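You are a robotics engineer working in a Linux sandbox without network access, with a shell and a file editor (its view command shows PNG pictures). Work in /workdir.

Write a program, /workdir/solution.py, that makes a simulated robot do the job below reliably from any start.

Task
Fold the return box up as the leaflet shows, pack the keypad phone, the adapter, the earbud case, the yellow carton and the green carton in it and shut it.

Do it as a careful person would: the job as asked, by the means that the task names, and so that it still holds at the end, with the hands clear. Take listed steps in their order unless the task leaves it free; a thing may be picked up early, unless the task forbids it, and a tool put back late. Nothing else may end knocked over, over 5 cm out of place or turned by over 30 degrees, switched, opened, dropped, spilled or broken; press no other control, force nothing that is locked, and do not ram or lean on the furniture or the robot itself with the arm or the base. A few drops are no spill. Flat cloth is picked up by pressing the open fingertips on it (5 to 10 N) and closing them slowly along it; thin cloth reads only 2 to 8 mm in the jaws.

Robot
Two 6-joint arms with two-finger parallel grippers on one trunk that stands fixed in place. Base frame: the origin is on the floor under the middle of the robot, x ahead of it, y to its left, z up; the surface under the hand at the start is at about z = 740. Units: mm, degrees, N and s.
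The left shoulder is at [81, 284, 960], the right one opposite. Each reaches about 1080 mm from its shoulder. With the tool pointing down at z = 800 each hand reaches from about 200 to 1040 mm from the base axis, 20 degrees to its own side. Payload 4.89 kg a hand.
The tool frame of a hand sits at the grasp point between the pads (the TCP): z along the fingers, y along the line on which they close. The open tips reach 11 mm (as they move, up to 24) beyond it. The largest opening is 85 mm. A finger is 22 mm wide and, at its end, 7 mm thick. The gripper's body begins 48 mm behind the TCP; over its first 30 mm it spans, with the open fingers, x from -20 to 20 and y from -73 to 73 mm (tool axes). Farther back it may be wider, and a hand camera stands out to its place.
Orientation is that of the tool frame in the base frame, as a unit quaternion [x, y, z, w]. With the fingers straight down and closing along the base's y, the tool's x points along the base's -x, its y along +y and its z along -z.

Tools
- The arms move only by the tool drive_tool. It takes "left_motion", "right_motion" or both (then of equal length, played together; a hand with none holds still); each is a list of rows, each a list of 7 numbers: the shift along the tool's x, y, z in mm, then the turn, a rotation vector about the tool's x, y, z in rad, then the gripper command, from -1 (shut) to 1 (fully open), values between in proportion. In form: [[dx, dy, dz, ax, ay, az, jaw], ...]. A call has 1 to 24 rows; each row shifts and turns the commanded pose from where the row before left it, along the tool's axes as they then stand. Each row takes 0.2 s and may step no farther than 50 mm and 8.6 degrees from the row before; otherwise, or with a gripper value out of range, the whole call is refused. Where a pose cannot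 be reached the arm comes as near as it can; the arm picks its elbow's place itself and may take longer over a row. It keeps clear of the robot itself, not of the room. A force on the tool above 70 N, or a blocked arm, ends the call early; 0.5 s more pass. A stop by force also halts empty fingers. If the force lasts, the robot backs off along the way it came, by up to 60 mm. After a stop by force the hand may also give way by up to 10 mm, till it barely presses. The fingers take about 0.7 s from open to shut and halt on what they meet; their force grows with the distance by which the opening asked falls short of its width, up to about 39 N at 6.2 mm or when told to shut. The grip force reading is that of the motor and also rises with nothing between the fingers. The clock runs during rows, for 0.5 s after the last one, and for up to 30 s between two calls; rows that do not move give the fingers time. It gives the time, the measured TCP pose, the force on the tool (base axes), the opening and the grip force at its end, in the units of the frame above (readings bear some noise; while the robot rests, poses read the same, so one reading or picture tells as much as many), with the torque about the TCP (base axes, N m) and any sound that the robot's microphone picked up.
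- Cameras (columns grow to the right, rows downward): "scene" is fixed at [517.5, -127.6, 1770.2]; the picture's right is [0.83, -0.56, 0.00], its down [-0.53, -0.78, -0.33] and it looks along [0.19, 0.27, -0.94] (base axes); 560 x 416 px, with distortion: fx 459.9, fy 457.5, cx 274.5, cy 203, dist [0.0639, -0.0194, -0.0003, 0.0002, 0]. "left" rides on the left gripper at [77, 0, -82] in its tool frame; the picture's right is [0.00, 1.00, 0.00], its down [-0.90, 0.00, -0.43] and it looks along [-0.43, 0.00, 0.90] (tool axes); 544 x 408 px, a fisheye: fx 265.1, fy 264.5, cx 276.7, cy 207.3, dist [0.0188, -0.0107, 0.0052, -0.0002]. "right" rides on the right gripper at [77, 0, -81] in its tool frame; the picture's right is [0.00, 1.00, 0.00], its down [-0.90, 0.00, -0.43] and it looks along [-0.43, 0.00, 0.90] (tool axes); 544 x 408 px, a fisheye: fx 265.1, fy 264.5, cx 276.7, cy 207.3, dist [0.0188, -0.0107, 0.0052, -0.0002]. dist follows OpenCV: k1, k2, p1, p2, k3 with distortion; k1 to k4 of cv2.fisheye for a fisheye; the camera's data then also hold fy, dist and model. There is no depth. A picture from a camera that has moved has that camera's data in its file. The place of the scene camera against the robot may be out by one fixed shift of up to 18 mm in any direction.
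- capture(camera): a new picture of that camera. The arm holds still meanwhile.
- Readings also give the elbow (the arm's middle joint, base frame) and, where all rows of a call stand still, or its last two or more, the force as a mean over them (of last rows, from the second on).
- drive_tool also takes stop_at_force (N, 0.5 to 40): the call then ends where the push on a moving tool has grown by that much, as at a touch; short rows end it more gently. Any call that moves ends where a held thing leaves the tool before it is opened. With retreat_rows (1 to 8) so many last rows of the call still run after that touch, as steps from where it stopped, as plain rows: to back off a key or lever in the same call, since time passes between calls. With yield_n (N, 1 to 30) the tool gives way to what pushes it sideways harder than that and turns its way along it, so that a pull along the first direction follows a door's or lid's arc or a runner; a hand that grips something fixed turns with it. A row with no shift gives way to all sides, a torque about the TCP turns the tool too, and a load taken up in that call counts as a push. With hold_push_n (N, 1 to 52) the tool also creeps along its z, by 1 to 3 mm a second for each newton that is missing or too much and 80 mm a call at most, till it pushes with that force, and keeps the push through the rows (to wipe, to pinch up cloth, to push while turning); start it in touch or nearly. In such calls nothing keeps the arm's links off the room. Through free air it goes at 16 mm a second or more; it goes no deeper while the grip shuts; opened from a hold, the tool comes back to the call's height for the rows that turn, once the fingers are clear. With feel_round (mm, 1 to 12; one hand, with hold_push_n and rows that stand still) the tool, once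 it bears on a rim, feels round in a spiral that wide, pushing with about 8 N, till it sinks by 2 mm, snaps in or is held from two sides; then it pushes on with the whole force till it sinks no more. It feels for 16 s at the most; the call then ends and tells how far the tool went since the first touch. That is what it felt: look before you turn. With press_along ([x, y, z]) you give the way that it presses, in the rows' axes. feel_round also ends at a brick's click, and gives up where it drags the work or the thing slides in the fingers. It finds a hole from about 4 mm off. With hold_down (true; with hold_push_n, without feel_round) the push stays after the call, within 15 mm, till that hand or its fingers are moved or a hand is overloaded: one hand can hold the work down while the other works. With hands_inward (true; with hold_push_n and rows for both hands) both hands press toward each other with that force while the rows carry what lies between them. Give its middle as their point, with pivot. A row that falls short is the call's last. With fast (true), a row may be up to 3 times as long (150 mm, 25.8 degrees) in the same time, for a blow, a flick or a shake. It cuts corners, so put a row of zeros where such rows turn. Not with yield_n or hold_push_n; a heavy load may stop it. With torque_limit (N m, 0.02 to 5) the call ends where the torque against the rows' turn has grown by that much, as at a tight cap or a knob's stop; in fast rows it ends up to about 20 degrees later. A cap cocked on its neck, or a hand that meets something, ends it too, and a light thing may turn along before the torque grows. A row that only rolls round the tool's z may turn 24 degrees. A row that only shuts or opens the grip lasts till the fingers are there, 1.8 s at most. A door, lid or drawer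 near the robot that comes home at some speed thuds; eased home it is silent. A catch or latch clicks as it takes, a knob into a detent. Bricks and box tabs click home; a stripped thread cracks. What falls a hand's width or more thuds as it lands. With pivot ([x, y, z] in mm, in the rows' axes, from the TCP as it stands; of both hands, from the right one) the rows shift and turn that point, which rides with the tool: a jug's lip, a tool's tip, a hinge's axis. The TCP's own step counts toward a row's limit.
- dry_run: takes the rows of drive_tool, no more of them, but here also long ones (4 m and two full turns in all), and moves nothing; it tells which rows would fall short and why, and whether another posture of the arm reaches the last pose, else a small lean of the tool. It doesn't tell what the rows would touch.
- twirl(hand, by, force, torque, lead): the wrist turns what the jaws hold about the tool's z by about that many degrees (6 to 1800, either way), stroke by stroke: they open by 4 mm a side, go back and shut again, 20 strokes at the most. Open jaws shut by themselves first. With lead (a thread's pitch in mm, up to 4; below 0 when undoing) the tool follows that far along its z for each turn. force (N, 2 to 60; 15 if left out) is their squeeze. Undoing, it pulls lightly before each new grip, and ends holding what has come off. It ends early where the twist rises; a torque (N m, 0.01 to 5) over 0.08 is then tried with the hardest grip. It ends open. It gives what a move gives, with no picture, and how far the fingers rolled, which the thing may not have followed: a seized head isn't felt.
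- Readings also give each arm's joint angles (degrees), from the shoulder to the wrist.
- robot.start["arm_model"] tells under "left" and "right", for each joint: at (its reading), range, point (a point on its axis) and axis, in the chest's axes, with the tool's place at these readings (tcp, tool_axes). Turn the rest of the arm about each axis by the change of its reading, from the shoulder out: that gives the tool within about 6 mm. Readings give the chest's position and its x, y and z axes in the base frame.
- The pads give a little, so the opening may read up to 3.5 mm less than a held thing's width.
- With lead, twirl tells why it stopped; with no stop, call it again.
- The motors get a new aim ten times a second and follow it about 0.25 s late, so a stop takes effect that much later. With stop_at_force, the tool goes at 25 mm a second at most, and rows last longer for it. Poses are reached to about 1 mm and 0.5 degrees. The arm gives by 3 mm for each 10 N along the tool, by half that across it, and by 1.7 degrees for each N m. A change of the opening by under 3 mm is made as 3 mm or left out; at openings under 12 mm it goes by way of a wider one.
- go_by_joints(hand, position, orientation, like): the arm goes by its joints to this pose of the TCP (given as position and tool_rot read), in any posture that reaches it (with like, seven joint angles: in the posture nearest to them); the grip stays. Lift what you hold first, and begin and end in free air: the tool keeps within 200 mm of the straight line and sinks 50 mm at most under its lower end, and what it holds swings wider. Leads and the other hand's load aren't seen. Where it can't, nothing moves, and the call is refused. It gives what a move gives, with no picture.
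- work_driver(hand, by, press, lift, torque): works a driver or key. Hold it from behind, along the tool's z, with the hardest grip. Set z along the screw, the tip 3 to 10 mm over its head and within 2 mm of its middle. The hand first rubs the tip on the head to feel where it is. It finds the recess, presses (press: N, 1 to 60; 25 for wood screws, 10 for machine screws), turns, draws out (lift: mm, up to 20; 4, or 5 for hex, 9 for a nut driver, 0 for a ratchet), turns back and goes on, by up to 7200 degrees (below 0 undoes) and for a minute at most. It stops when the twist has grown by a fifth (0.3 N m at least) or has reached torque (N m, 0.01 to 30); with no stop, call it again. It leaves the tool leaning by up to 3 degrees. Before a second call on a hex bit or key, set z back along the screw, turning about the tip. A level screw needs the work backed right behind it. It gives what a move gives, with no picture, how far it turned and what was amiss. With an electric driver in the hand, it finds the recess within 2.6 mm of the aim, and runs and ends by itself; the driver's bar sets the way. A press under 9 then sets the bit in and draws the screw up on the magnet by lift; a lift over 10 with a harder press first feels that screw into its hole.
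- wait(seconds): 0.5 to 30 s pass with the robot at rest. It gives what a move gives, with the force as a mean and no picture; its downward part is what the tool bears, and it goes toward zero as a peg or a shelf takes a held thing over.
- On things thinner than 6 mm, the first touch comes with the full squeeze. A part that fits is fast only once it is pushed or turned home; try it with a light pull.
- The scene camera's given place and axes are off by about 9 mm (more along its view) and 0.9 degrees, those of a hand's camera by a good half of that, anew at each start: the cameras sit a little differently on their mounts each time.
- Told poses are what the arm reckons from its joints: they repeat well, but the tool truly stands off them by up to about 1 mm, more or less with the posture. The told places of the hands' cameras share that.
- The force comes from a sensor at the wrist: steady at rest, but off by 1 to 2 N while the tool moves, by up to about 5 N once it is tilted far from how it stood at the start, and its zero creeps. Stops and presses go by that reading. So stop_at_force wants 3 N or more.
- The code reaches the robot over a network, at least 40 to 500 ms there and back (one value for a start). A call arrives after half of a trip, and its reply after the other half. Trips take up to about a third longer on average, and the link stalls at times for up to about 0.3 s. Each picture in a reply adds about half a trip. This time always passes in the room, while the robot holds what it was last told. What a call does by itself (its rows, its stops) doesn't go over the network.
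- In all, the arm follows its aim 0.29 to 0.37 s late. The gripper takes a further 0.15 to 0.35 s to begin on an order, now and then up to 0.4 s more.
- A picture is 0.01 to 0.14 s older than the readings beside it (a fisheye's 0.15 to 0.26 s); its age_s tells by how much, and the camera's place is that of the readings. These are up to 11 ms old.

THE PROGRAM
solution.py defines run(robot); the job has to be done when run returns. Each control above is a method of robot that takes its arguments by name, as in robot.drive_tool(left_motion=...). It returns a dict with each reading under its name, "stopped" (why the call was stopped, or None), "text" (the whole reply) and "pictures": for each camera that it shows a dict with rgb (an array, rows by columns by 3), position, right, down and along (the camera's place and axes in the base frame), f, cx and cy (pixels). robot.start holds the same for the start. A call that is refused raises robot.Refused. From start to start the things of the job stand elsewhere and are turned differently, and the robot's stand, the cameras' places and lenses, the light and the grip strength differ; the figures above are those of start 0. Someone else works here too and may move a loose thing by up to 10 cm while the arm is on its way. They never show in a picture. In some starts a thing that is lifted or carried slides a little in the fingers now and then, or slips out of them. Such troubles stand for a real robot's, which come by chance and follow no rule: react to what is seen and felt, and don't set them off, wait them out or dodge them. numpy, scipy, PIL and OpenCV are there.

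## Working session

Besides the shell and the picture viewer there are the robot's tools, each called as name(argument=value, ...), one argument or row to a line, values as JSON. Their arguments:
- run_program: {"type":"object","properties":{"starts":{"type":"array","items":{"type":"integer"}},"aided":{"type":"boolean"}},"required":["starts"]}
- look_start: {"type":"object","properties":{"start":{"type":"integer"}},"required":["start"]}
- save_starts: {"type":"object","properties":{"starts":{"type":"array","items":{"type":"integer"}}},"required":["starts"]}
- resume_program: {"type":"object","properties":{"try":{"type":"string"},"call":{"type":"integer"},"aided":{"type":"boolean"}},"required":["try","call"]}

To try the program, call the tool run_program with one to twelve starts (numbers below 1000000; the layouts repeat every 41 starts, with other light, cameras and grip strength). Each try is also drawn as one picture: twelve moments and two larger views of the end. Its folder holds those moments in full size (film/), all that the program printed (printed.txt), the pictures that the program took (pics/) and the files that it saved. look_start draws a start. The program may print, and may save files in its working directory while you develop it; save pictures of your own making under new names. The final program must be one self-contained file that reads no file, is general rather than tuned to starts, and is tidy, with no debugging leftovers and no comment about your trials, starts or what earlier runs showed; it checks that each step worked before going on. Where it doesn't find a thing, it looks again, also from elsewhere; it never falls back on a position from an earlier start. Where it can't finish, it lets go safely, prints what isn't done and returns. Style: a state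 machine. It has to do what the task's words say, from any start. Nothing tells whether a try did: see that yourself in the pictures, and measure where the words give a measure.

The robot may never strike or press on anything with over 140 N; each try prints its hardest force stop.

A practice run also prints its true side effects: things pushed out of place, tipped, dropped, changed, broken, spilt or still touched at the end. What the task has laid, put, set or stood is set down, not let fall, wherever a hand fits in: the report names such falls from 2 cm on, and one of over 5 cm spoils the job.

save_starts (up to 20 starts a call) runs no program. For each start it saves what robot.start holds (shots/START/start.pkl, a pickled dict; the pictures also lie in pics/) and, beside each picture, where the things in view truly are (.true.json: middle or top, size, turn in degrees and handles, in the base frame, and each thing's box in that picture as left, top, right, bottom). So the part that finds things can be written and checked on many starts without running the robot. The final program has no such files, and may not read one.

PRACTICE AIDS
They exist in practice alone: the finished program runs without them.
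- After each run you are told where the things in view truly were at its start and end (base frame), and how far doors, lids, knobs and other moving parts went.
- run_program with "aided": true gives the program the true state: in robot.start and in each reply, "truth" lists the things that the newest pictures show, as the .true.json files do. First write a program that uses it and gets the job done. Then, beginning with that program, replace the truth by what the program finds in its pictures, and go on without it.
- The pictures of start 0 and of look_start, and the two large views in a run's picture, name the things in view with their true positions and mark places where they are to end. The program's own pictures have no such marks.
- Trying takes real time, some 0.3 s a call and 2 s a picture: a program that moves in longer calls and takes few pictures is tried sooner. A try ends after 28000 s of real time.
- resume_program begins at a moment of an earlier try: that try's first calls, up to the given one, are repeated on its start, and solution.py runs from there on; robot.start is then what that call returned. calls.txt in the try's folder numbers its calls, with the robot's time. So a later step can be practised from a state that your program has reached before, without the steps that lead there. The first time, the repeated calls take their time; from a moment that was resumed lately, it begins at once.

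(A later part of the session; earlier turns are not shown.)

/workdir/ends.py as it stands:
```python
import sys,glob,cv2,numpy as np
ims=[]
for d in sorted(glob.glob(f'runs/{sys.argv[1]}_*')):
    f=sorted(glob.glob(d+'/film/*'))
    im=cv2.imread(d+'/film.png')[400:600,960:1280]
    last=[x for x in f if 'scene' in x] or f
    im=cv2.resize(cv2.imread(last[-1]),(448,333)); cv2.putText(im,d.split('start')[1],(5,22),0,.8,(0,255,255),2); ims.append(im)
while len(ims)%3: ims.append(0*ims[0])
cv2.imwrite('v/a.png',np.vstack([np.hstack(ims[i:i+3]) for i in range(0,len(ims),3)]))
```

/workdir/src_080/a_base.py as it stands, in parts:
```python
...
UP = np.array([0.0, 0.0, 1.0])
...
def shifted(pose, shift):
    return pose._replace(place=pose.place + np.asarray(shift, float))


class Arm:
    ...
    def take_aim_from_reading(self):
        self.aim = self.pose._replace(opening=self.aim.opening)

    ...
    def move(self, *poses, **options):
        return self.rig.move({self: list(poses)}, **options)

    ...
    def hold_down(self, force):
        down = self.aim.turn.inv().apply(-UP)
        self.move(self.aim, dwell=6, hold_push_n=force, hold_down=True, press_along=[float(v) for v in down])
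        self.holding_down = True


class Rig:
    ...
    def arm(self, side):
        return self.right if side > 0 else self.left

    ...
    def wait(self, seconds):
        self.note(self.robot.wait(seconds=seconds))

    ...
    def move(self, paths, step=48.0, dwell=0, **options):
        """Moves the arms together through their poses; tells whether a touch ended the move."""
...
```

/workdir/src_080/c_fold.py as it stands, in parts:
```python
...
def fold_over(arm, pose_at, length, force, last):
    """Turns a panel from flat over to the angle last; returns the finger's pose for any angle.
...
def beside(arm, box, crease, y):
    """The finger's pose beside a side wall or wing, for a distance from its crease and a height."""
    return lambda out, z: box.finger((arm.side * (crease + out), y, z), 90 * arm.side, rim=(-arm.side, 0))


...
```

```bash
cd /workdir && sed -n 345,690p src/d_job.py; cat src/z_dev.py; cat build.py
```

```text
            raise Trouble(f"the {item.name} isn't where it was")
        item.frame = frame
        grasp = self.plan_grasp(item, frame, spare)
        if (not grasp or grasp.arm is not arm or np.linalg.norm(frame.origin - expected.origin) > 15
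                or np.degrees((grasp.pose.turn * arm.aim.turn.inv()).magnitude()) > 30):
            return None
        arm.travel(shifted(grasp.pose, grasp.pose.turn.apply(-UP * (45 if self.in_tray(item) else 26))))
        if arm.touch(grasp.pose, 5) and height_over(arm, grasp.pose) > 4:
            raise Trouble(f"a finger met something on its way down to the {item.name}")
        arm.grip(0)
        if not -5.5 < arm.width - item.size[grasp.axis] < 2.5:
            raise Trouble(f"the {item.name} isn't squarely in the fingers")
        arm.load, item.attempts = item, 0
        return grasp

    def parking_place(self, item, grasp):
        """The nearest spot out of the box's way from which the item in this grasp can be packed later on."""
        radius = np.hypot(*item.size[:2]) / 2
        others = on_map(*(other.footprint() for other in self.items if other is not item))
        room = np.minimum(distance_to(~self.table | others) - 26, distance_to(self.keep_clear()) - 6) - radius
        cost = (np.linalg.norm(GRID - item.frame.origin[:2], axis=-1) + 50 * np.maximum(0, -room)
                + 20 * np.maximum(0, np.linalg.norm(GRID - grasp.arm.shoulder[:2], axis=-1) - 860)
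                + 20 * np.maximum(0, grasp.arm.side * GRID[..., 1]))
        spots = []
        for _ in range(30):
            spots.append(Frame(*GRID[np.unravel_index(cost.argmin(), cost.shape)], TABLE_Z, item.frame.yaw))
            end = shifted(grasp.pose, spots[-1].origin - item.frame.origin)
            if self.is_free(hand_points(end), self.blocks(item)) and self.plan_grasp(item, spots[-1], spare=25):
                return spots[-1]
            cost[np.linalg.norm(GRID - spots[-1].origin[:2], axis=-1) < 20] = np.inf
        return spots[0]

    def park(self, item, grasp):
        """Sets the gripped item down on the table, out of the box's way."""
        spot = self.parking_place(item, grasp)
        end = shifted(grasp.pose, spot.origin - item.frame.origin)
        height = 30 if self.lies_flat() else CARRY_HEIGHT + 8 * self.in_tray(item)
        raised = shifted(grasp.pose, UP * (TABLE_Z + height - item.frame.origin[2]))
        carry(grasp.arm, [raised, *self.way_round_box(item, raised, shifted(end, UP * height))], end)
        item.frame = spot
        release(grasp.arm)

    def stow(self, item, grasp):
        """Takes the gripped item in over a side wall and sets it down in its berth."""
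        spins = (-90, 90) if item.berth_closing else (0,)
        turn = min((self.box.attitude(spin) for spin in spins),
                   key=lambda turn: abs(spin_and_lean(turn)[0] - spin_and_lean(grasp.pose.turn)[0]))
        height = grasp.pose.place[2] - item.frame.origin[2]
        side = np.sign(self.box.to_local(item.frame.origin)[0])
        raised = shifted(grasp.pose, UP * CARRY_HEIGHT)
        gate, over, end = (Pose(self.box.to_base((x, item.berth[1], height + z)), turn, 0) for x, z in (
            (215 * side, CARRY_HEIGHT), (item.berth[0], CARRY_HEIGHT), (item.berth[0], CARD)))
        is_down = carry(grasp.arm, [raised, *self.way_round_box(item, raised, gate), over], end)
        item.frame = item.berth_in(self.box)
        if is_down:
            release(grasp.arm)
            item.packed = True
        else:
            print(f"The {item.name} came down on something, and is taken out again.")
            self.park(item, grasp._replace(pose=end))

    def plan_drag(self, item, shift):
        """An arm and its fingertips' pose on the item's top for drawing it by shift, or None."""
        top = Frame(*item.frame.origin + UP * item.size[2], self.goal.yaw)
        blocks = self.blocks(item)
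        for (outward, back), arm in product(((0, 0), (20, 0), (0, -25), (25, -25)),
                                            sorted(self.rig.arms, key=lambda arm: arm.side * top.origin[1])):
            pose = top.finger((0, 0, 0), 0, (outward * arm.side, back), (np.sign(outward) * arm.side, np.sign(back)))
            way = [shifted(pose, UP * 60), pose, shifted(pose, shift)]
            if min(map(arm.reach_margin, way)) > 14 and self.is_free(swept_by_hand(way), blocks):
                return arm, pose
        return None

    def drag(self, item):
        """Draws the item by its top to where the fingers can get round it; tells whether there is such a place."""
        rim = item.frame.to_base(np.column_stack([item.outline.points - 4 * item.outline.normals,
                                                  np.full(len(item.outline.points), 2.0)]))
        blocks = self.blocks(item)
        touching = [strikes(rim, block) for block in blocks]
        floor = UP * (TABLE_Z + CARD * self.in_tray(item) - item.frame.origin[2])
        for length, angle in product((25, 40, 60, 80, 110, 140), range(0, 360, 30)):
            shift = np.array([*length * ray(self.box.yaw + angle), 0])
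            there = Frame(*item.frame.origin + shift + floor, item.frame.yaw)
            if (self.table[cells_of(rim + 1.3 * shift)].all() and self.is_free(rim + shift + floor, blocks)
                    and self.is_free(rim + shift / 2, [block for block, met in zip(blocks, touching) if not met])
                    and self.plan_grasp(item, there) and (plan := self.plan_drag(item, shift))):
                arm, pose = plan
                self.withdraw(self.rig.arm(-arm.side))
                arm.travel(*self.way_over_lid(arm.aim, shifted(pose, UP * 60)))
                item.attempts = 0
                draw_along(arm, pose, shift)
                item.frame = there
                return True
        return False

    def fetch(self, item, to_pack):
        """Takes the item into the box if to_pack and it can be gripped for that, else to a better place."""
        if item.attempts < 4:
            for spare, put in ((0, self.stow), (None, self.park))[not to_pack:]:
                if self.plan_grasp(item, item.frame, spare):
                    grasp = self.pick(item, spare)
                    return grasp and put(item, grasp)
        if self.drag(item):
            return None
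        item.attempts = 0
        if self.in_tray(item):
            print(f"The {item.name} can't be put straight, and stays where it lies in the box.")
            item.berth, item.berth_yaw = self.box.to_local(item.frame.origin)[:2], item.frame.yaw - self.box.yaw
            item.packed = True
            return None
        self.find_items([item])
        raise Trouble(f"there is no way to grip the {item.name}")

    # Steering the blank

    def course(self, turn):
        """The frames that the blank passes through: first to its goal, then round by turn about its middle."""
        start, end = (frame.to_base(BLANK_MIDDLE) for frame in (self.box, self.goal))
        stations = [(middle, 0) for middle in np.linspace(start, end, 2 + int(np.linalg.norm(end - start) / 15))]
        stations += [(end, angle) for angle in np.linspace(0, turn, 2 + int(abs(turn) / 5))[1:]]
        return [Frame(*Frame(*middle, self.box.yaw + angle).to_base(np.negative(BLANK_MIDDLE)), self.box.yaw + angle)
                for middle, angle in stations]

    def keep_clear(self):
        """The cells that the blank and the fingers will pass over."""
        if not self.lies_flat():
            return on_map(self.box.to_base(WORK_ZONE))
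        course = self.course(wrap(self.goal.yaw - self.box.yaw))
        return (on_map(*(frame.to_base(BLANK_SHAPE) for frame in course), margin=14)
                | on_map(*(frame.to_base(WORK_ZONE) for frame in (course[0], self.goal))))

    def in_way(self):
        keep_clear = self.keep_clear()
        return [item for item in self.items if (on_map(item.footprint()) & keep_clear).any()]

    def at_goal(self):
        across, along, _ = self.goal.to_local(self.box.origin)
        return abs(across) < 15 and -12 < along < 8 and abs(wrap(self.box.yaw - self.goal.yaw)) < 4

    # Folding

    def hold_for(self, worker, spot):
        """Has the other hand hold the blank down at this spot, and the worker look at it."""
        holder = self.rig.arm(-worker.side)
        if not (holder.holding_down and self.spot_held == spot):
            if holder.holding_down:
                holder.lift(80)
            elif not worker.holding_down:
                self.withdraw(holder)
                self.watch_box(worker, VIEWS[spot])
                self.withdraw(worker)
            if worker.holding_down:
                worker.lift(80)
            worker.travel(self.viewpoint(worker, VIEWS[spot]))
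            hold_flat(holder, self.box, spot)
            self.spot_held = spot
        held = self.box.to_base(spot[:2])
        self.watch_box(worker, VIEWS[spot])
        if np.linalg.norm(self.box.to_base(spot[:2]) - held) > 15:
            raise Trouble("the blank was moved")

    def fold(self, name, worker, spot, crease, rims, gone):
        """Makes a fold unless it is made. It leaves these rims in view, and bares the table at the points gone."""
        if name not in self.done:
            self.hold_for(worker, spot)
            self.rims = rims
            crease(worker, self.box)
            worker.travel(self.viewpoint(worker, VIEWS[spot]))
            if not self.shows_table(*self.look(worker), gone, worker.side):
                raise Trouble(f"the {name} didn't stay folded")
            self.done.add(name)

    def is_tipped(self):
        self.left.travel(self.viewpoint(self.left, OVER_TRAY))
        return self.shows_table(*self.look(self.left), UNDER_FRONT_WALL)

    # States

    def survey(self):
        """Finds the blank, corrects the cameras by it, and maps the table and the things."""
        for overview in self.overviews():
            self.box, seen = search_blank(overview)
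            if seen > 0.35:
                break
        else:
            raise Trouble("the blank isn't in view")
        x, y, _ = self.box.to_base(BLANK_MIDDLE)
        close = []
        for arm in self.rig.arms:
            self.withdraw(self.rig.arm(-arm.side))
            for out, height, spin in ((60, 260, 80), (20, 200, 0), (20, 280, -70)):
                arm.travel(Pose(np.array([min(x - 50, 710), y / 2 - out * arm.side, TABLE_Z + height]),
                                attitude(spin * arm.side), 0))
                close += self.look(arm)
        self.withdraw(self.right)
        outline = box_outline(both(*FLAT_BLANK))
        self.box, seen = fit_outline(overview + close, outline, self.box, reaches=(14, 8, 4, 2, 2), calibrate=True)
        if seen.mean() < 0.5 or share_bare(close, outline, self.box) > 0.1:
            raise Trouble("the pictures of the blank don't agree")
        self.table, edge = table_top(overview, self.box.to_base(BLANK_SHAPE))
        behind = GRID[~self.table & (GRID[..., 0] > edge + 200) & (abs(GRID[..., 1]) < 160), 0].min(initial=np.inf)
        self.goal = Frame(max(edge + 75, min(max(edge + 95, 620), behind - 300, 700)), 0, TABLE_Z, -90)
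        self.find_items(self.items, overview + close)
        return "clear"

    def regroup(self):
        """After trouble with the blank: finds it and the things anew, since one of them may have been moved."""
        pictures = next((pictures for pictures in self.overviews() if self.fit_box(pictures)), None)
        if not pictures:
            raise Trouble("the box can't be made out")
        self.withdraw(*self.rig.arms)
        self.find_items(self.items, pictures)
        return "clear"

    def clear(self):
        """Parks what lies in the blank's way, and what would be out of reach behind the raised lid."""
        items = self.in_way()
        if self.lies_flat():
            items += [item for item in self.items if not self.plan_grasp(item, item.frame, spare=15)]
        if not items:
            return self.state_after_clearing
        self.fetch(next((item for item in items if self.plan_grasp(item, item.frame)), items[0]), to_pack=False)
        return "clear"

    def steer(self):
        """Slides and turns the blank to where both hands reach all of it."""
        self.withdraw(self.left)
        picture = self.watch_box(self.right, OVER_TRAY)
        for item in self.items:
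            self.find_item(item, [picture])
        if self.in_way():
            return "clear"
        if self.at_goal():
            return "sides"
        turn = wrap(self.goal.yaw - self.box.yaw)
        slants = {heading: wrap(heading - turn) for heading in range(0, 360, 90)}
        strokes = {heading: np.clip(turn, -STEER_SLANT - slant, STEER_SLANT - slant)
                   for heading, slant in slants.items() if abs(slant) <= STEER_SLANT}
        heading = max(strokes, key=lambda heading: abs(strokes[heading]))
        course = self.course(strokes[heading])
        slide_blank(self.rig, course, heading)
        self.box = course[-1]
        return "steer"

    def sides(self):
        for arm in (self.right, self.left):
            self.fold(f"{arm.name} side", arm, ON_BOTTOM, crease_side,
                      self.rims - own(arm, "side", "front ear", "back ear"), patch((140, 148, 156), range(-45, 46, 15)))
        return "ears"

    def ears(self):
        for arm, (name, end) in product((self.left, self.right), (("back ear", 1), ("front ear", -1))):
            self.fold(f"{arm.name} {name}", arm, ON_BOTTOM, partial(crease_ear, end=end), self.rims,
                      patch(range(130, 143, 2), (67 * end, 70 * end), (15, 25)))
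        return "front_wall"

    def front_wall(self):
        if self.rig.clicks < 2:
            self.hold_for(self.right, ON_BOTTOM)
            self.rims -= both("inner wall", "flat front wall")
            lift_front_wall(self.right, self.box)
            roll_front_wall(self.right, self.box)
            pinch_front_wall(self.right, self.left, self.box)
            if not self.left.holding_down:
                self.withdraw(self.left)
        for x in (55, 75, 20):
            if self.rig.clicks < 2:
                seat_tabs(self.right, self.box, x)
        if self.rig.clicks < 2:
            raise Trouble("the tabs didn't click home")
        self.rims |= TRAY_RIMS
        self.watch_box(self.right, VIEWS[ON_BOTTOM])
        return "back_wall"

    def back_wall(self):
        self.fold("back wall", self.right, ON_LID, crease_back_wall, both("wing", "flap"), UNDER_FRONT_WALL)
        return "flap"

    def flap(self):
        self.hold_for(self.right, ON_LID)
        self.rims -= both("flap")
        crease_flap(self.right, self.box)
        self.rims |= both("raised flap")
        return "wings"

    def wings(self):
        for arm in (self.right, self.left):
            rims = self.rims - own(arm, "wing") | own(arm, "raised wing")
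            self.fold(f"{arm.name} wing", arm, ON_LID, crease_wing, rims, patch((136, 141, 146), range(150, 191, 10)))
        return "level"

    def level(self):
        """Sets the tray down on its bottom, unless an interrupted go at that has left it there."""
        self.withdraw(self.right)
        if "tray" not in self.done or self.is_tipped():
            self.watch_box(self.left, VIEWS[ON_LID])
            self.done.add("tray")
            level_tray(self.left, self.box)
            if self.is_tipped():
                raise Trouble("the tray is still tipped")
        self.rims, self.stands_open = TRAY_RIMS, True
        return "pack"

    def pack(self):
        """Looks into the box, then takes out what lies amiss there or packs the next item."""
        arm = min(self.rig.arms, key=lambda arm: np.linalg.norm(arm.aim.place - self.box.origin))
        picture = self.watch_box(arm, OVER_TRAY)
        for item in self.items:
            if self.in_tray(item, margin=50):
                self.inspect(item, picture)
        loose = sorted((item for item in self.items if not item.packed),
                       key=lambda item: -item.frame.origin[2] * self.in_tray(item))
        if not loose:
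            return "shut"
        self.fetch(loose[0], to_pack=not self.in_tray(loose[0]))
        return "pack"

    def shut(self):
        """Swings the lid over and tucks its flap in, then looks across the lid from low beside the box."""
        self.withdraw(self.left)
        self.watch_box(self.right, OVER_TRAY)
        self.right.travel(self.box.finger((110, 60, 200)))
        hold_front_wall(self.left, self.box)
        creased = "lid" in self.done
        self.done.add("lid")
        swing_lid(self.right, self.box, creased)
        tuck_flap(self.left, self.right, self.box)
        self.withdraw(self.left)
        self.right.travel(self.box.finger((150, 40, 110), 0, (20, 0)))
        picture, = self.look(self.right)
        self.withdraw(self.right)
        if picture.shows("card", self.box.to_base(patch(range(-90, 91, 6), range(-36, 37, 6), (44,)))).mean() < 0.8:
            raise Trouble("the lid sprang open")
        if not self.shows_table(picture, patch((-117,), range(-45, -14, 5), (51, 53, 55))):
            raise Trouble("the lid stands ajar")
        return None


def run(robot):
    Job(robot).run()


# ---- dev harness
import pickle,sys,time,base64,traceback
np.set_printoptions(formatter={'float':lambda v:'%.1f'%v},linewidth=200)
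class Spy:
    def __init__(s,r):
        s.r=r; s.start=r.start; s.Refused=r.Refused; s.n=s.m=0; s.T={}; s.old={}; s.job=None; s.f=open('log.txt','w'); s.clock=0; s.pics=[]; s.see(r.start)
    def out(s,*a): print(*a,file=s.f,flush=True)
    def see(s,r):
        new={}
        for t in r.get('truth') or []:
            n=t['name'].replace('return box ',''); s.T[n]=t
            if 'now' in t: new[''.join(w[0] for w in n.split()).upper()]=round(t['now'])
        ch=' '.join(f'{k}={v}' for k,v in sorted(new.items()) if abs(s.old.get(k,0)-v)>=2); s.old.update({k:v for k,v in new.items() if abs(s.old.get(k,0)-v)>=2})
        b=s.T.get('return box'); j=s.job
        if b and j and j.box and any(t['name']=='return box' for t in r.get('truth') or []):
            e=j.box.to_local(b['centre'])[:2]; y=wrap(b['yaw']-j.box.yaw)
            if abs(e).max()>1.7 or abs(y)>.9 or b['tilt']: ch+=' box%s%.1f'%(e,y)+(' tilt%d'%b['tilt'] if b['tilt'] else '')
        return ch
    def __getattr__(s,name):
        def call(**kw):
            s.n+=1
            if name!='capture': s.m=s.n
            who=[f.name for f in traceback.extract_stack()[:-1] if f.name not in ('move','travel','wait','touch','<lambda>','<listcomp>','call','step','run','note','<genexpr>')][-1]
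            r=getattr(s.r,name)(**kw); ch=s.see(r); o=''
            if name=='drive_tool':
                s.clock=r['clock']; F=s.job.box or Frame(0,0,0,0)
                for h in ('left','right'):
                    if h+'_motion' in kw:
                        o+=f" {h[0]}{F.to_local(r[h+'_position'])} F{F.turn.inv().apply(r[h+'_wrist_force'])} w{r[h+'_gripper_width']:.0f}"+(f" g{r[h+'_grip_force']:.0f}" if r[h+'_gripper_width']>2 and r[h+'_grip_force']>3 else '')
                o+=' '+' | '.join(l[:(14 if 'as was asked' in l else 200)] for l in r['text'].split('\n') if not l.startswith(('clock','left_','right_','chest','left joints','right joints','truth')))
            if name=='capture' and s.job.state=='pack':
                for t in r.get('truth') or []:
                    i=[i for i in s.job.items if i.name==t['name']]
                    if i and (abs(s.job.box.to_local(t['centre'])[:2])<(170,110)).all() and (t['tilt'] or np.linalg.norm(s.job.box.to_local(t['centre'])[:2]-i[0].berth)>4): ch+=f" T:{t['name'][:3]}{s.job.box.to_local(t['centre']).round().astype(int)}{wrap(t['yaw']-s.job.box.yaw,180):.0f}/{t['tilt']}"
            if name=='capture':
                c=kw['camera']; o=c+str(len(s.pics))
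                s.pics.append(dict(pic=dict(r['pictures'][c]),hand=c,truth=r.get('truth'),state=s.job.state,who=who,n=s.n,rims=set(s.job.rims),box=s.job.box and (*s.job.box.origin,s.job.box.yaw)))
            if name!='wait' or ch: s.out(f'{s.n} [{s.clock:.0f}] {who}',o,ch)
            return r
        return call
import builtins
SPY=[]
def print(*a,**k):
    if 'file' not in k and SPY and not a[0].startswith('Trouble in'): SPY[0].out('!!! said',*a)
    builtins.print(*a,**k)
class Dev(Job):
    def step(s):
        spy=s.rig.robot; fr=lambda f:f and (*f.origin,f.yaw)
        ctx=dict(open=s.stands_open,after=s.state_after_clearing,spot=s.spot_held,n=spy.m,state=s.state,mounts=s.mounts,rims=s.rims,done=s.done,box=fr(s.box),goal=fr(s.goal),table=None if s.table is None else np.packbits(s.table),clicks=s.rig.clicks,
                 items=[(fr(i.frame),i.packed) for i in s.items],hold=[a.holding_down for a in s.rig.arms],opening=[a.aim.opening for a in s.rig.arms])
        pickle.dump(ctx,open(f'ctx_{spy.m}.pkl','wb'))
        spy.out(f'=== {s.state} after call {spy.m} [{spy.clock:.0f}]', 'box',s.box and np.array(fr(s.box)))
        if s.state in ('pack','clear'): spy.out('   ',*[f'{i.name[:3]}{s.box.to_local(i.frame.origin).round().astype(int)}{wrap(i.frame.yaw-s.box.yaw,180):.0f}{"P"*bool(i.packed)}' for i in s.items])
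        if s.state in STOP: return None
        try:
            r=super().step()
            if s.state in LAST: raise SystemExit
            return r
        except (Trouble,spy.Refused) as t:
            spy.out('!!!',t)
            if HALT: raise SystemExit
            raise
def run(robot):
    spy=Spy(robot); job=Dev(spy); spy.job=job; SPY[:]=[spy]
    if CTX:
        c=pickle.loads(base64.b64decode(CTX)); fr=lambda f:f and Frame(*f)
        spy.n=spy.m=c.get('n',0); job.spot_held=c.get('spot') and (*c['spot'],0)[:3]; job.stands_open=c.get('open',c['state'] in ('pack','shut')); job.state=c['state']; job.state_after_clearing=c.get('after','steer'); job.mounts=c['mounts']; job.rims=both(*c['rims']) if isinstance(min(c['rims']),str) else c['rims']; job.done=c['done']; job.box=fr(c['box']); job.goal=fr(c['goal']); job.rig.clicks=c['clicks']
        job.table=np.unpackbits(c['table'])[:GRID[...,0].size].reshape(GRID.shape[:2])>0
        for i,(f,p) in zip(job.items,c['items']): i.frame=fr(f); i.packed=p
        for a,h,o in zip(job.rig.arms,c['hold'],c['opening']): a.holding_down=h; a.aim=a.aim._replace(opening=o)
    try: job.run()
    except SystemExit: pass
    except Exception: spy.out('!!! CRASH',traceback.format_exc()); raise
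    finally:
        pickle.dump(dict(pics=spy.pics,mounts=job.mounts),open('pics.pkl','wb'))
        spy.out('END',spy.clock,' '.join(f'{k}={v}' for k,v in sorted(spy.old.items())))
import sys,base64,glob
a=sys.argv[1:]
s=''.join(open(f'src/{n}.py').read() for n in ('a_base','b_vision','c_fold','d_job'))
if 'final' not in a:
    ctx=[x for x in a if x.endswith('.pkl')]
    s+=open('src/z_dev.py').read()+f"\nSTOP={[x[5:] for x in a if x.startswith('stop=')]!r}\nLAST={[x[5:] for x in a if x.startswith('last=')]!r}\nHALT={'halt' in a}\nCTX={base64.b64encode(open(ctx[0],'rb').read()) if ctx else None!r}\n"
    for x in a:
        if x.endswith('.py'): s+=open(x).read()
open('solution.py','w').write(s); compile(s,'solution.py','exec')
```

```bash
cd /workdir && python build.py final && md5sum solution.py && python ends.py 081 && cat x10.py
```

```text
87afa3a4e702e9e119d46d9bfb096383  solution.py

def front_wall(self):
    arm,box=self.right,self.box
    self.rig.robot.out(self.rig.robot.see(self.rig.robot.r.capture(camera='scene')))
    jaws=lambda f,r: box.jaws(40,f,r,1)
    arm.aim=jaws((-63.6,20),(-36.5,25))
    arm.move(jaws((-63.6,20),(-39.5,21.5)))
    arm.move(*[jaws((-62.6, z), (-34, z)) for z in (20, 12, 4)], step=4)
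    pinch_front_wall(self.right, self.left, self.box)
    return "back_wall"
Dev.front_wall=front_wall
```

View /workdir/v/a.png

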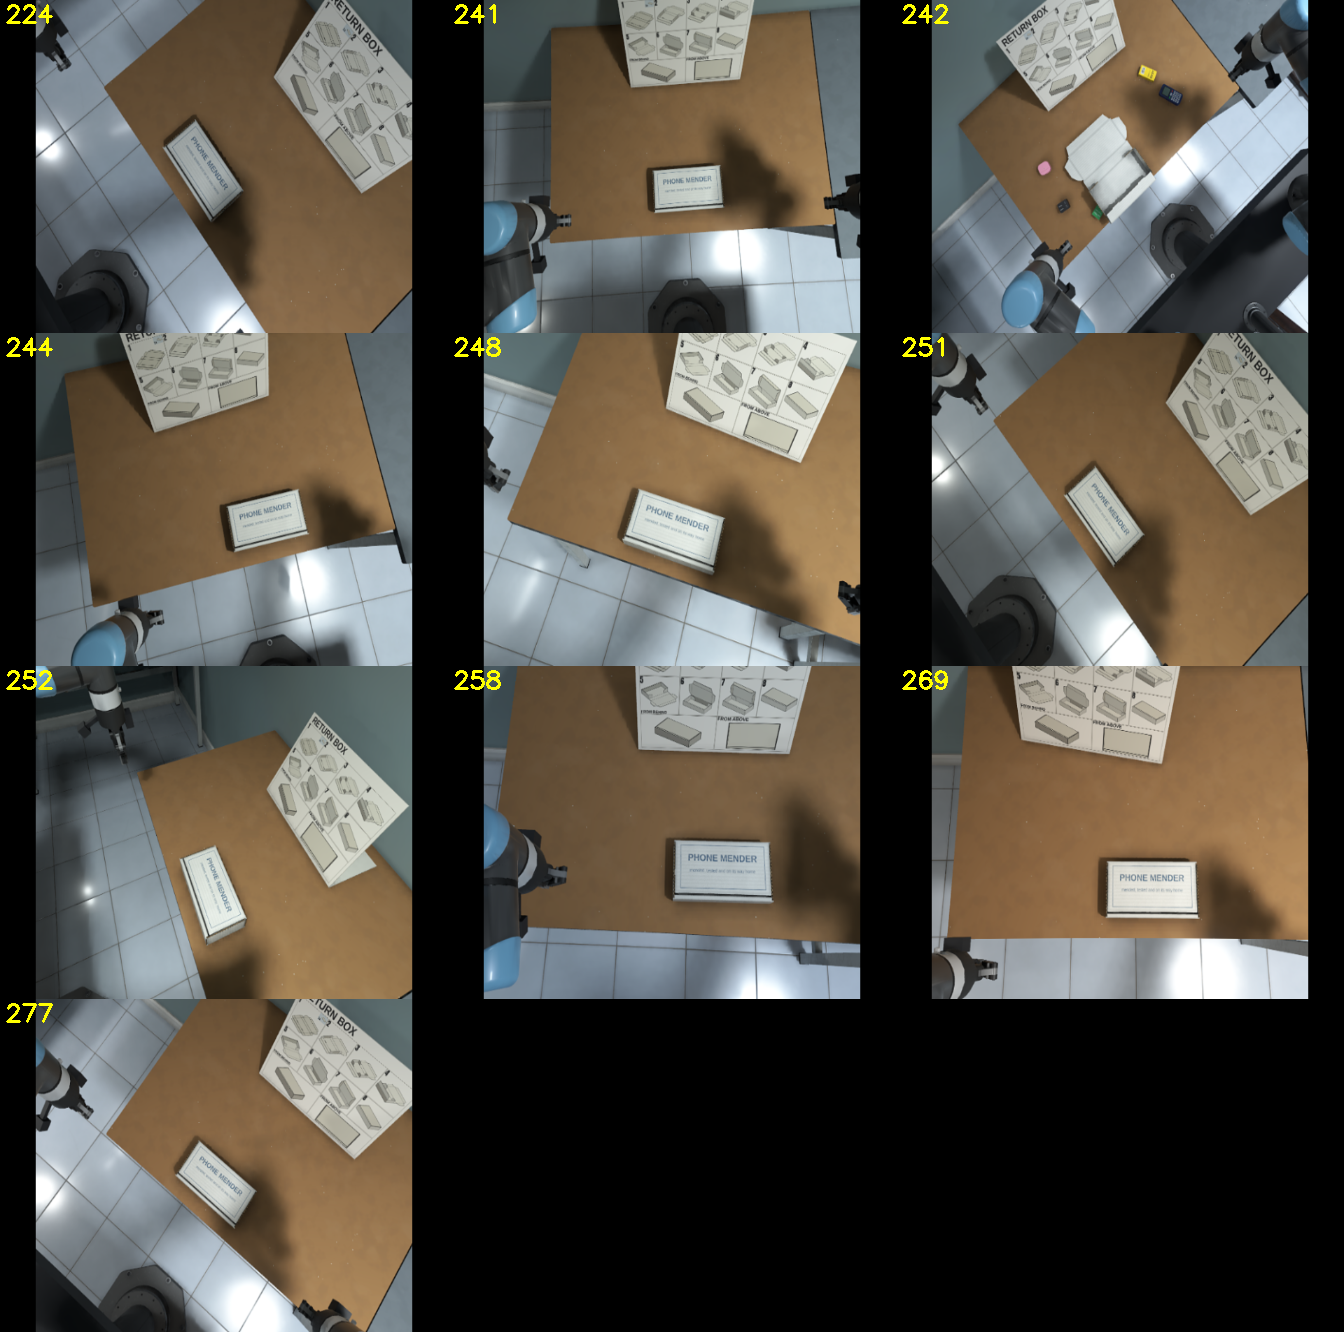

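```bash
cd /workdir && ls runs/081_start242 runs/082_start242 && cat runs/081_start242/printed.txt | head -30 && sed -n 175,260p runs/081_start242/calls.txt | cut -c1-220
```

```text
runs/081_start242:
calls.txt
film
film.png
pics
printed.txt
solution.py

runs/082_start242:
calls.txt
ctx_0.pkl
ctx_132.pkl
ctx_182.pkl
ctx_216.pkl
ctx_29.pkl
ctx_40.pkl
ctx_53.pkl
ctx_57.pkl
ctx_69.pkl
ctx_78.pkl
ctx_83.pkl
film
film.png
log.txt
pics
pics.pkl
printed.txt
solution.py
Trouble in rolling the front wall in: the arm was stopped: stopped in row 2 (left hand): the force on the tool passed its limit at 70 N (the readings are from after the stop); the commanded pose is now the measured one
Trouble in rolling the front wall in: the inner wall doesn't go down
Trouble in rolling the front wall in: the inner wall doesn't go home
Trouble in letting go: the arm was stopped: stopped in row 7 (left hand): the force on the tool passed its limit at 104 N (the readings are from after the stop); the commanded pose is now the measured one
Trouble in clearing room for the blank: there is no way to grip the green carton
Trouble in clearing room for the blank: there is no way to grip the green carton
Trouble in clearing room for the blank: there is no way to grip the green carton
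Trouble in clearing room for the blank: there is no way to grip the green carton
Trouble in clearing room for the blank: there is no way to grip the green carton
Trouble in clearing room for the blank: there is no way to grip the green carton
Trouble in clearing room for the blank: there is no way to grip the green carton
Trouble in clearing room for the blank: there is no way to grip the green carton
Trouble in clearing room for the blank: there is no way to grip the green carton
Trouble in clearing room for the blank: there is no way to grip the green carton
Trouble in clearing room for the blank: there is no way to grip the green carton
Trouble in clearing room for the blank: there is no way to grip the green carton
Trouble in clearing room for the blank: there is no way to grip the green carton
Trouble in clearing room for the blank: there is no way to grip the green carton
Trouble in clearing room for the blank: there is no way to grip the green carton
Trouble in clearing room for the blank: there is no way to grip the green carton
Trouble in clearing room for the blank: there is no way to grip the green carton
Trouble in clearing room for the blank: there is no way to grip the green carton
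Trouble in clearing room for the blank: there is no way to grip the green carton
Trouble in clearing room for the blank: there is no way to grip the green carton
Trouble in clearing room for the blank: there is no way to grip the green carton
Trouble in clearing room for the blank: there is no way to grip the green carton
Trouble in clearing room for the blank: there is no way to grip the green carton
Trouble in clearing room for the blank: there is no way to grip the green carton
Trouble in clearing room for the blank: there is no way to grip the green carton
Trouble in clearing room for the blank: there is no way to grip the green carton
175 292.5 s capture
176 295.7 s drive_tool
177 298.5 s drive_tool
178 301.5 s drive_tool
179 303.6 s drive_tool
180 305.7 s drive_tool
181 308.9 s drive_tool
182 309.9 s wait
183 310.0 s capture
184 311.0 s drive_tool
185 312.1 s wait
186 312.2 s capture
187 315.4 s drive_tool
188 316.5 s drive_tool
189 318.2 s drive_tool
190 319.8 s drive_tool
191 321.1 s drive_tool
192 322.1 s drive_tool
193 327.4 s drive_tool
194 329.4 s drive_tool
195 330.7 s drive_tool
196 333.0 s drive_tool
197 334.6 s drive_tool
198 336.2 s drive_tool
199 337.7 s drive_tool
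200 339.3 s drive_tool
201 340.4 s drive_tool
202 342.2 s drive_tool
203 343.3 s drive_tool
204 344.9 s drive_tool
205 346.8 s drive_tool
206 349.0 s drive_tool
207 351.2 s drive_tool
208 352.3 s drive_tool
209 353.8 s drive_tool
210 355.1 s drive_tool
211 356.3 s drive_tool
212 357.9 s wait
213 358.8 s drive_tool
214 360.9 s drive_tool
215 364.0 s drive_tool
216 365.1 s drive_tool
217 366.2 s drive_tool
218 368.6 s drive_tool
219 370.3 s drive_tool
220 371.4 s wait
221 371.4 s capture
222 371.6 s capture
223 373.2 s drive_tool
224 374.2 s wait
225 374.3 s capture
226 374.5 s capture
227 376.5 s drive_tool
228 380.7 s drive_tool
229 381.8 s wait
230 381.9 s capture
231 384.1 s drive_tool
232 387.1 s drive_tool
233 390.3 s drive_tool
234 391.4 s drive_tool
235 393.4 s drive_tool
236 395.5 s drive_tool
237 397.3 s drive_tool
238 398.4 s wait
239 398.5 s capture
240 401.5 s drive_tool
241 402.4 s drive_tool
242 404.2 s drive_tool
243 405.7 s drive_tool
244 407.0 s drive_tool
245 408.0 s drive_tool
246 408.9 s drive_tool
247 409.9 s drive_tool
248 410.8 s drive_tool
249 412.1 s drive_tool
250 414.0 s drive_tool
251 415.4 s drive_tool
252 417.7 s drive_tool
253 419.9 s drive_tool
254 421.7 s drive_tool
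255 423.6 s drive_tool
256 425.1 s drive_tool
257 426.2 s drive_tool
258 428.1 s drive_tool
259 429.9 s drive_tool
260 432.1 s drive_tool
```

```bash
cd /workdir && sed -n '/=== sides/,/=== back_wall/p' runs/082_start242/log.txt | cut -c1-170
```

```text
=== sides after call 83 [122] box [619.5 -0.2 740.0 -89.8]
85 [125] watch_box  r[79.8 9.9 204.2] F[-0.7 0.3 -0.4] w0  
87 [125] look right16 
88 [129] withdraw  r[379.4 -61.9 239.7] F[-0.5 -0.2 -0.2] w0  
89 [131] hold_for  r[79.2 9.2 204.0] F[-0.4 -0.3 0.0] w0  
90 [133] bear_on  l[-53.2 9.5 113.8] F[-0.7 -0.4 1.1] w0  
91 [134] bear_on  l[-54.2 9.3 49.4] F[-0.4 0.3 0.8] w0  
92 [136] bear_on  l[-54.0 9.6 26.5] F[-0.3 -0.5 4.1] w0 stopped in row 
93 [138] hold_down  l[-54.4 9.5 25.0] F[-3.4 -11.0 39.9] w0  
94 [140] watch_box  r[80.1 9.9 204.5] F[-0.4 -0.6 -0.1] w0  
96 [140] look right17 
97 [145] catch_edge  r[180.1 -0.4 93.6] F[-0.7 -0.6 0.1] w0  
98 [146] catch_edge  r[179.4 0.2 46.5] F[-0.1 -0.1 -0.1] w0  
99 [148] feel_table  r[180.0 0.1 23.9] F[-0.1 -1.8 2.0] w0 stopped in row 
100 [149] catch_edge  r[174.5 -0.1 24.0] F[-0.2 -0.5 2.0] w0  
101 [150] catch_edge  r[172.2 -0.1 24.1] F[8.3 -2.3 2.7] w0  
102 [154] fold_over  r[169.0 -0.1 40.0] F[11.5 0.2 0.0] w0  RS=23
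103 [156] fold_over  r[171.8 0.3 24.0] F[6.4 -1.2 1.8] w0  RS=7
104 [160] fold_over  r[108.4 0.4 47.9] F[6.3 -1.4 5.5] w0  RBE=-5 RFE=-6 RS=138
105 [162] hold_down  r[105.7 0.8 42.6] F[1.8 -3.4 16.8] w0  RBE=-33 RFE=-33 RS=148
106 [162] crease_side  RBE=-78 RFE=-78 RS=161
107 [168] crease_side  r[155.3 -0.9 76.8] F[-0.6 -0.6 0.1] w0  RBE=-39 RFE=-39 RS=90
108 [171] fold  r[80.1 9.3 194.7] F[-0.1 -0.5 -0.6] w0  
110 [171] look right18 
111 [173] lift  l[-53.0 10.4 88.5] F[-1.4 -0.5 0.7] w0  
112 [174] hold_for  l[-80.2 10.2 204.1] F[-0.1 1.4 -0.3] w0  
113 [176] bear_on  r[53.6 10.2 114.8] F[0.3 0.2 -0.4] w0  
114 [178] bear_on  r[53.6 10.2 49.1] F[0.7 -0.4 -0.9] w0  
115 [180] bear_on  r[53.6 9.9 26.7] F[-0.3 0.0 0.6] w0 stopped in row 
116 [182] hold_down  r[53.9 10.2 25.2] F[3.1 -12.0 39.8] w0  
117 [184] watch_box  l[-80.2 10.4 204.3] F[-1.0 0.7 -0.7] w0  
119 [184] look left19 
120 [188] catch_edge  l[-180.9 0.4 93.8] F[0.4 0.5 0.7] w0  
121 [189] catch_edge  l[-180.0 0.2 45.9] F[0.8 0.4 1.2] w0  
122 [191] feel_table  l[-179.6 -0.4 23.7] F[0.8 0.6 2.3] w0 stopped in row 
123 [192] catch_edge  l[-174.9 0.0 24.0] F[-1.2 0.5 1.7] w0  
124 [193] catch_edge  l[-173.1 0.0 23.9] F[-12.2 -2.8 3.1] w0   box[0.0 1.7]-0.1
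125 [197] fold_over  l[-169.6 -0.3 40.1] F[-14.3 0.2 2.0] w0  LS=23 box[0.0 1.7]-0.1
126 [200] fold_over  l[-172.8 -0.3 23.9] F[-9.4 -0.6 2.2] w0  LS=7 box[0.0 1.7]-0.1
127 [203] fold_over  l[-108.1 0.1 48.0] F[-8.4 -2.1 7.1] w0  LBE=-8 LFE=-8 LS=139 box[0.0 1.7]-0.1
128 [205] hold_down  l[-105.7 0.6 42.3] F[-1.6 -3.3 17.9] w0  LBE=-38 LFE=-38 LS=150 box[0.0 1.7]-0.1
129 [205] crease_side  LBE=-78 LFE=-78 LS=160 box[0.0 1.7]-0.1
130 [211] crease_side  l[-154.6 -1.4 76.9] F[-0.6 0.8 0.5] w0  LBE=-40 LFE=-40 LS=91 box[0.0 1.7]-0.1
131 [214] fold  l[-79.0 9.7 194.7] F[0.2 0.7 0.3] w0   box[0.0 1.7]-0.1
132 [214] look   box[0.0 1.7]-0.1
133 [214] look left20  box[0.0 1.7]-0.1
=== ears after call 132 [214] box [620.3 0.0 740.0 -89.9]
134 [216] watch_box  l[-80.0 9.8 204.0] F[-0.4 0.2 0.2] w0   box[0.0 1.7]-0.1
135 [216] look   box[0.0 1.7]-0.1
136 [216] look left21  box[0.0 1.7]-0.1
137 [220] crease_ear  l[-163.7 56.9 84.1] F[-0.2 0.1 0.5] w0  
138 [223] crease_ear  l[-108.6 93.7 29.3] F[-1.3 0.6 1.6] w0  LBE=45
139 [226] crease_ear  l[-89.0 44.9 31.9] F[0.1 0.9 1.0] w0  LBE=135 LS=88
140 [229] crease_ear  l[-95.6 32.4 30.1] F[0.2 1.1 0.5] w0  LBE=156
141 [232] crease_ear  l[-101.2 85.7 87.0] F[-0.5 0.1 0.2] w0  LBE=86 LS=83
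142 [235] fold  l[-80.1 10.2 204.1] F[-0.5 0.5 -0.3] w0  
144 [235] look left22 
145 [237] watch_box  l[-80.1 10.3 204.0] F[-0.5 0.9 -0.2] w0  
147 [237] look left23 
148 [241] crease_ear  l[-163.0 -56.2 84.8] F[-0.0 -0.2 0.5] w0  
149 [244] crease_ear  l[-108.6 -93.7 30.5] F[-1.0 0.0 0.2] w0  LFE=46 LS=86
150 [247] crease_ear  l[-89.2 -44.1 31.9] F[-0.7 -0.4 0.9] w0  LFE=136
151 [249] crease_ear  l[-96.0 -32.4 30.8] F[0.3 -0.3 0.2] w0  LFE=156
152 [251] crease_ear  l[-101.4 -86.2 87.8] F[-0.6 0.3 0.2] w0  LFE=84 LS=82
153 [255] fold  l[-80.5 10.0 204.6] F[0.3 -0.1 1.6] w0  
155 [255] look left24 
156 [257] lift  r[53.5 7.9 86.7] F[-0.2 -0.7 -0.8] w0  
157 [258] hold_for  r[79.9 9.2 204.6] F[-0.2 0.0 -0.9] w0  
158 [261] bear_on  l[-54.3 10.1 114.7] F[-1.1 0.2 1.6] w0  
159 [262] bear_on  l[-53.7 9.8 48.8] F[-0.7 0.0 0.4] w0  
160 [264] bear_on  l[-53.7 9.7 26.8] F[-0.6 -0.2 1.9] w0 stopped in row 
161 [266] hold_down  l[-54.0 9.7 25.1] F[-3.6 -9.6 39.2] w0  
162 [268] watch_box  r[80.3 9.1 203.7] F[-0.7 -0.6 -0.2] w0  
164 [268] look right25 
165 [272] crease_ear  r[163.9 56.2 84.6] F[-0.7 -0.3 -0.3] w0  
166 [275] crease_ear  r[109.2 93.5 29.6] F[1.0 0.2 -0.4] w0  RBE=42
167 [278] crease_ear  r[90.0 45.0 32.1] F[-0.7 1.2 -0.3] w0  RBE=137 RS=87
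168 [281] crease_ear  r[96.2 31.3 30.0] F[-0.8 0.7 -0.4] w0  RBE=158
169 [283] crease_ear  r[101.5 85.4 87.3] F[-0.6 0.0 -0.5] w0  RBE=88 RS=83
170 [286] fold  r[79.8 9.2 203.7] F[-0.6 0.2 -0.6] w0  
172 [286] look right26 
173 [289] watch_box  r[79.7 9.3 203.8] F[-0.7 0.3 -0.6] w0  
175 [289] look right27 
176 [293] crease_ear  r[163.7 -56.5 85.1] F[-1.0 -0.1 0.0] w0  
177 [296] crease_ear  r[109.2 -93.7 29.9] F[0.4 -0.6 -0.1] w0  RFE=45 RS=86
178 [299] crease_ear  r[90.0 -44.7 31.9] F[-0.9 -0.7 0.2] w0  RFE=138
179 [301] crease_ear  r[96.1 -32.0 30.1] F[-1.1 -0.7 0.3] w0  RFE=159
180 [303] crease_ear  r[102.2 -86.1 87.7] F[-0.2 -0.3 -0.8] w0  RFE=85 RS=82
181 [306] fold  r[79.7 9.1 204.2] F[-0.7 0.0 -0.7] w0  
183 [306] look right28 
=== front_wall after call 182 [306] box [624.4 -0.4 740.0 -89.6]
184 [308] watch_box  r[79.6 10.0 204.2] F[-0.5 -0.1 -0.6] w0  
186 [308] look right29 
187 [313] catch_edge  r[134.8 -137.3 94.6] F[-0.3 0.3 -0.1] w0  
188 [314] catch_edge  r[135.0 -136.9 46.3] F[-0.4 -0.3 -0.4] w0  
189 [316] feel_table  r[135.0 -137.1 19.9] F[-0.3 0.3 0.0] w0  
190 [317] catch_edge  r[129.9 -137.2 23.2] F[-0.6 -0.1 -0.4] w0  
191 [318] catch_edge  r[126.1 -137.3 23.2] F[9.9 0.2 -0.7] w0  
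192 [324] lift_front_wall  r[140.9 -109.2 125.2] F[-0.2 -0.4 -0.6] w0  FW=35
193 [326] roll_front_wall  r[40.5 -177.4 92.6] F[1.0 0.6 -1.2] w14  
194 [327] roll_front_wall  r[39.9 -161.9 29.5] F[0.6 0.2 -1.1] w14  
195 [329] roll_front_wall  r[39.5 -68.3 66.0] F[2.0 -3.3 5.0] w41  FW=94 IW=13 LFE=121 RFE=123 WT=30
196 [331] roll_front_wall  r[39.6 -65.0 54.9] F[-0.4 0.4 6.6] w48  FW=92 LFE=106 RFE=108 WT=49
197 [332] roll_front_wall  r[39.8 -67.5 53.5] F[0.4 2.0 7.8] w43 g4  IW=11 LFE=100 RFE=101 WT=54
198 [334] roll_front_wall  r[39.7 -68.4 53.3] F[0.7 2.2 7.5] w40 g5  WT=56
199 [336] roll_front_wall  r[39.5 -66.8 55.1] F[2.1 -0.9 11.7] w38 g5  IW=13 WT=61
200 [337] roll_front_wall  r[39.7 -62.9 56.4] F[2.8 -5.6 15.5] w34 g4  IW=32 WT=59
201 [340] roll_front_wall  r[39.2 -55.6 51.1] F[0.3 0.2 3.1] w30 stopped in row 2 (right hand): the held thing left the tool; the commanded pose is now the measured one F
202 [341] roll_front_wall  r[39.3 -52.5 49.3] F[-0.4 -0.1 1.9] w28 g3 stopped in row 2 (right hand): the held thing left the tool; the commanded pose is now the measured 
203 [344] roll_front_wall  r[39.5 -52.1 45.5] F[-0.9 3.2 -1.0] w25 g4 stopped in row 1 (right hand): the held thing left the tool; the commanded pose is now the measured 
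204 [346] roll_front_wall  r[39.5 -47.7 30.3] F[-0.9 1.1 4.1] w29  IW=54 WT=97
205 [348] pinch_front_wall  r[40.3 -50.1 28.4] F[-1.7 4.9 0.3] w25 g11  IW=61
206 [350] pinch_front_wall  r[40.2 -52.4 29.2] F[-2.0 4.9 -0.2] w20 g14  IW=80 WT=84
207 [352] pinch_front_wall  r[40.2 -54.5 29.4] F[-1.0 4.6 1.4] w16 g15  IW=95 WT=75
208 [354] pinch_front_wall  r[40.5 -57.7 29.5] F[-0.3 1.6 2.6] w9 g27  FW=90 IW=109 WT=71
209 [355] pinch_front_wall  r[41.3 -57.8 29.8] F[-0.5 0.2 -0.4] w30  IW=102 WT=77
210 [356] pinch_front_wall  r[41.1 -58.5 94.4] F[-0.6 -0.1 -0.5] w30  
211 [358] seat_tabs  r[54.9 -52.0 93.7] F[-0.5 -0.3 -0.4] w0  
212 [358] seat_tabs  r[55.6 -51.7 80.4] F[-0.1 -0.1 0.0] w0  
213 [360] seat_tabs  r[55.6 -52.4 68.8] F[-0.5 0.5 0.6] w0 heard: click, click | stopped in row IW=97 WT=82
214 [361] seat_tabs  r[55.3 -52.0 94.3] F[-0.4 -0.3 -0.9] w0  
215 [364] watch_box  r[80.9 9.7 204.5] F[-1.1 0.2 -0.5] w0  
217 [364] look right30 
=== back_wall after call 216 [364] box [624.8 -0.3 740.0 -90.1]
```

```bash
cd /workdir && ls runs | tail -12; cat runs/083_start242/log.txt runs/084_start242/log.txt 2>/dev/null | cut -c1-170 | head -70
```

```text
081_start244
081_start248
081_start251
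081_start252
081_start258
081_start269
081_start277
082_start224
082_start242
083_start242
084_start242
085_start242
=== front_wall after call 182 [0] box [624.4 -0.4 740.0 -89.6]
183 [311] watch_box  r[79.9 9.5 203.8] F[-0.7 0.1 -0.6] w0  
185 [311] look right0 
186 [315] catch_edge  r[134.8 -136.7 94.4] F[-0.5 0.2 -0.2] w0  RFE=85 RS=82
187 [316] catch_edge  r[135.0 -136.3 45.9] F[-0.8 0.0 0.0] w0  
188 [318] feel_table  r[135.2 -136.5 19.9] F[-0.1 -0.1 0.2] w0  
189 [320] catch_edge  r[130.2 -136.4 23.0] F[-0.5 0.0 -0.2] w0  
190 [321] catch_edge  r[126.4 -136.4 23.1] F[6.8 -0.1 1.0] w0  
191 [322] catch_edge  r[125.1 -137.0 23.3] F[11.9 -0.3 0.2] w0  
192 [327] lift_front_wall  r[141.4 -109.0 125.3] F[-0.6 -0.1 -0.4] w0  FW=36 box[-2.3 -0.0]-0.4
193 [329] roll_front_wall  r[40.3 -176.4 92.8] F[0.3 1.1 -1.0] w14  
194 [331] roll_front_wall  r[40.2 -162.7 29.4] F[0.9 0.5 -1.2] w14  
195 [333] roll_front_wall  r[40.0 -68.4 66.4] F[1.1 -3.1 5.3] w40  FW=94 IW=13 LFE=119 RFE=120 WT=31
196 [334] roll_front_wall  r[40.1 -64.8 54.5] F[-0.6 0.6 5.9] w48 g4  FW=92 LFE=106 RFE=108 WT=50
197 [336] roll_front_wall  r[40.3 -67.8 53.9] F[0.4 1.8 7.0] w43 g4  IW=11 LFE=100 RFE=101 WT=54
198 [338] roll_front_wall  r[40.4 -68.2 53.6] F[0.8 2.4 7.1] w40 g4  WT=57
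199 [339] roll_front_wall  r[40.3 -66.2 54.6] F[2.4 -1.6 11.4] w38 g5  IW=13 WT=63
200 [341] roll_front_wall  r[40.5 -62.6 56.1] F[3.2 -5.9 15.8] w34  IW=29
201 [343] roll_front_wall  r[40.1 -55.6 50.8] F[-1.2 0.8 6.0] w30  IW=47 LFE=95 LS=87 RFE=95 RS=87 WT=72
202 [344] roll_front_wall  r[40.3 -52.8 48.7] F[0.4 0.1 5.1] w27  WT=83
203 [346] roll_front_wall  r[39.8 -52.5 47.1] F[-1.2 -0.9 4.0] w25 g4  FW=88 LFE=90 LS=89 RFE=90 RS=89 WT=94
204 [348] roll_front_wall  r[40.3 -47.7 27.1] F[-0.4 2.0 0.9] w30 g5  IW=53 WT=97
205 [350] pinch_front_wall  r[40.5 -52.1 27.1] F[-0.2 -1.2 -0.3] w22 g4  IW=79 WT=85
206 [352] pinch_front_wall  r[40.3 -53.1 27.5] F[-1.0 2.1 -0.3] w19 g8  IW=87 WT=80
207 [354] pinch_front_wall  r[40.3 -56.4 27.9] F[-0.3 1.2 1.4] w12 g3  FW=90 IW=106 WT=70
208 [356] pinch_front_wall  r[40.2 -57.8 27.8] F[-1.0 3.0 1.0] w10 g24  IW=110
209 [357] pinch_front_wall  r[40.1 -58.3 27.1] F[-0.6 0.4 -0.4] w30  IW=103 WT=76
210 [358] pinch_front_wall  r[40.2 -58.2 92.3] F[-0.2 0.1 -0.8] w30  
211 [360] seat_tabs  r[55.2 -52.2 93.4] F[-0.5 -0.1 -0.4] w0  
212 [360] seat_tabs  r[55.1 -51.5 79.8] F[-0.2 0.0 -0.5] w0  
213 [362] seat_tabs  r[55.3 -52.8 69.0] F[-0.8 -0.3 0.2] w0 heard: click, click | stopped in row IW=97 WT=82
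214 [363] seat_tabs  r[55.3 -52.4 93.9] F[-0.3 -0.2 -1.0] w0  
215 [366] watch_box  r[80.2 9.6 204.8] F[-0.5 -0.2 -0.5] w0  
217 [366] look right1 
=== back_wall after call 216 [366] box [624.1 -0.3 740.0 -90.4]
!!! said The box is folded, packed and shut.
END 365.9 FW=90 IW=97 LBE=87 LFE=90 LS=89 RBE=88 RFE=90 RS=89 WT=82
box [624.0, 0.0, 741.0] -90.0 0
left [-54.2  10.3  25.1] F [-4.8 -3.  39.9] w 0.0 27.2
right [ 41.2 -53.1  51.8] F [ 0.8 -1.3 11.4] w 26.8 4.8
BW=0 FW=91 IW=71 LBE=87 LFE=94 LS=85 RBE=88 RFE=94 RS=85 WT=58
None []
```

```bash
cd /workdir && cat > x11.py <<'E'

def crease_side(arm, box):
    force,secs={1:(22,9),-1:(36,5)}[arm.side]
    arc = fold_over(arm, beside(arm, box, 121.6, 0), 40.2, 9, 145)
    arm.hold_down(force)
    for _ in range(secs//2+1): arm.rig.wait(2)
    arm.take_aim_from_reading()
    arm.holding_down = False
    arm.move(arc(135), arc(120), arc(100), shifted(arc(90), UP * 20), shifted(arc(60), UP * 35))
E
python build.py halt last=front_wall runs/082_start242/ctx_83.pkl x11.py; sed -n 80,86p runs/081_start242/calls.txt; sed -n 80,86p runs/082_start242/calls.txt
```

```text
80 120.4 s drive_tool
81 122.2 s drive_tool
82 123.9 s drive_tool
83 125.0 s wait
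84 125.1 s capture
85 127.6 s drive_tool
86 128.7 s wait
80 118.7 s drive_tool
81 120.4 s drive_tool
82 122.1 s drive_tool
83 123.2 s wait
84 123.3 s capture
85 125.1 s drive_tool
86 126.2 s wait
```

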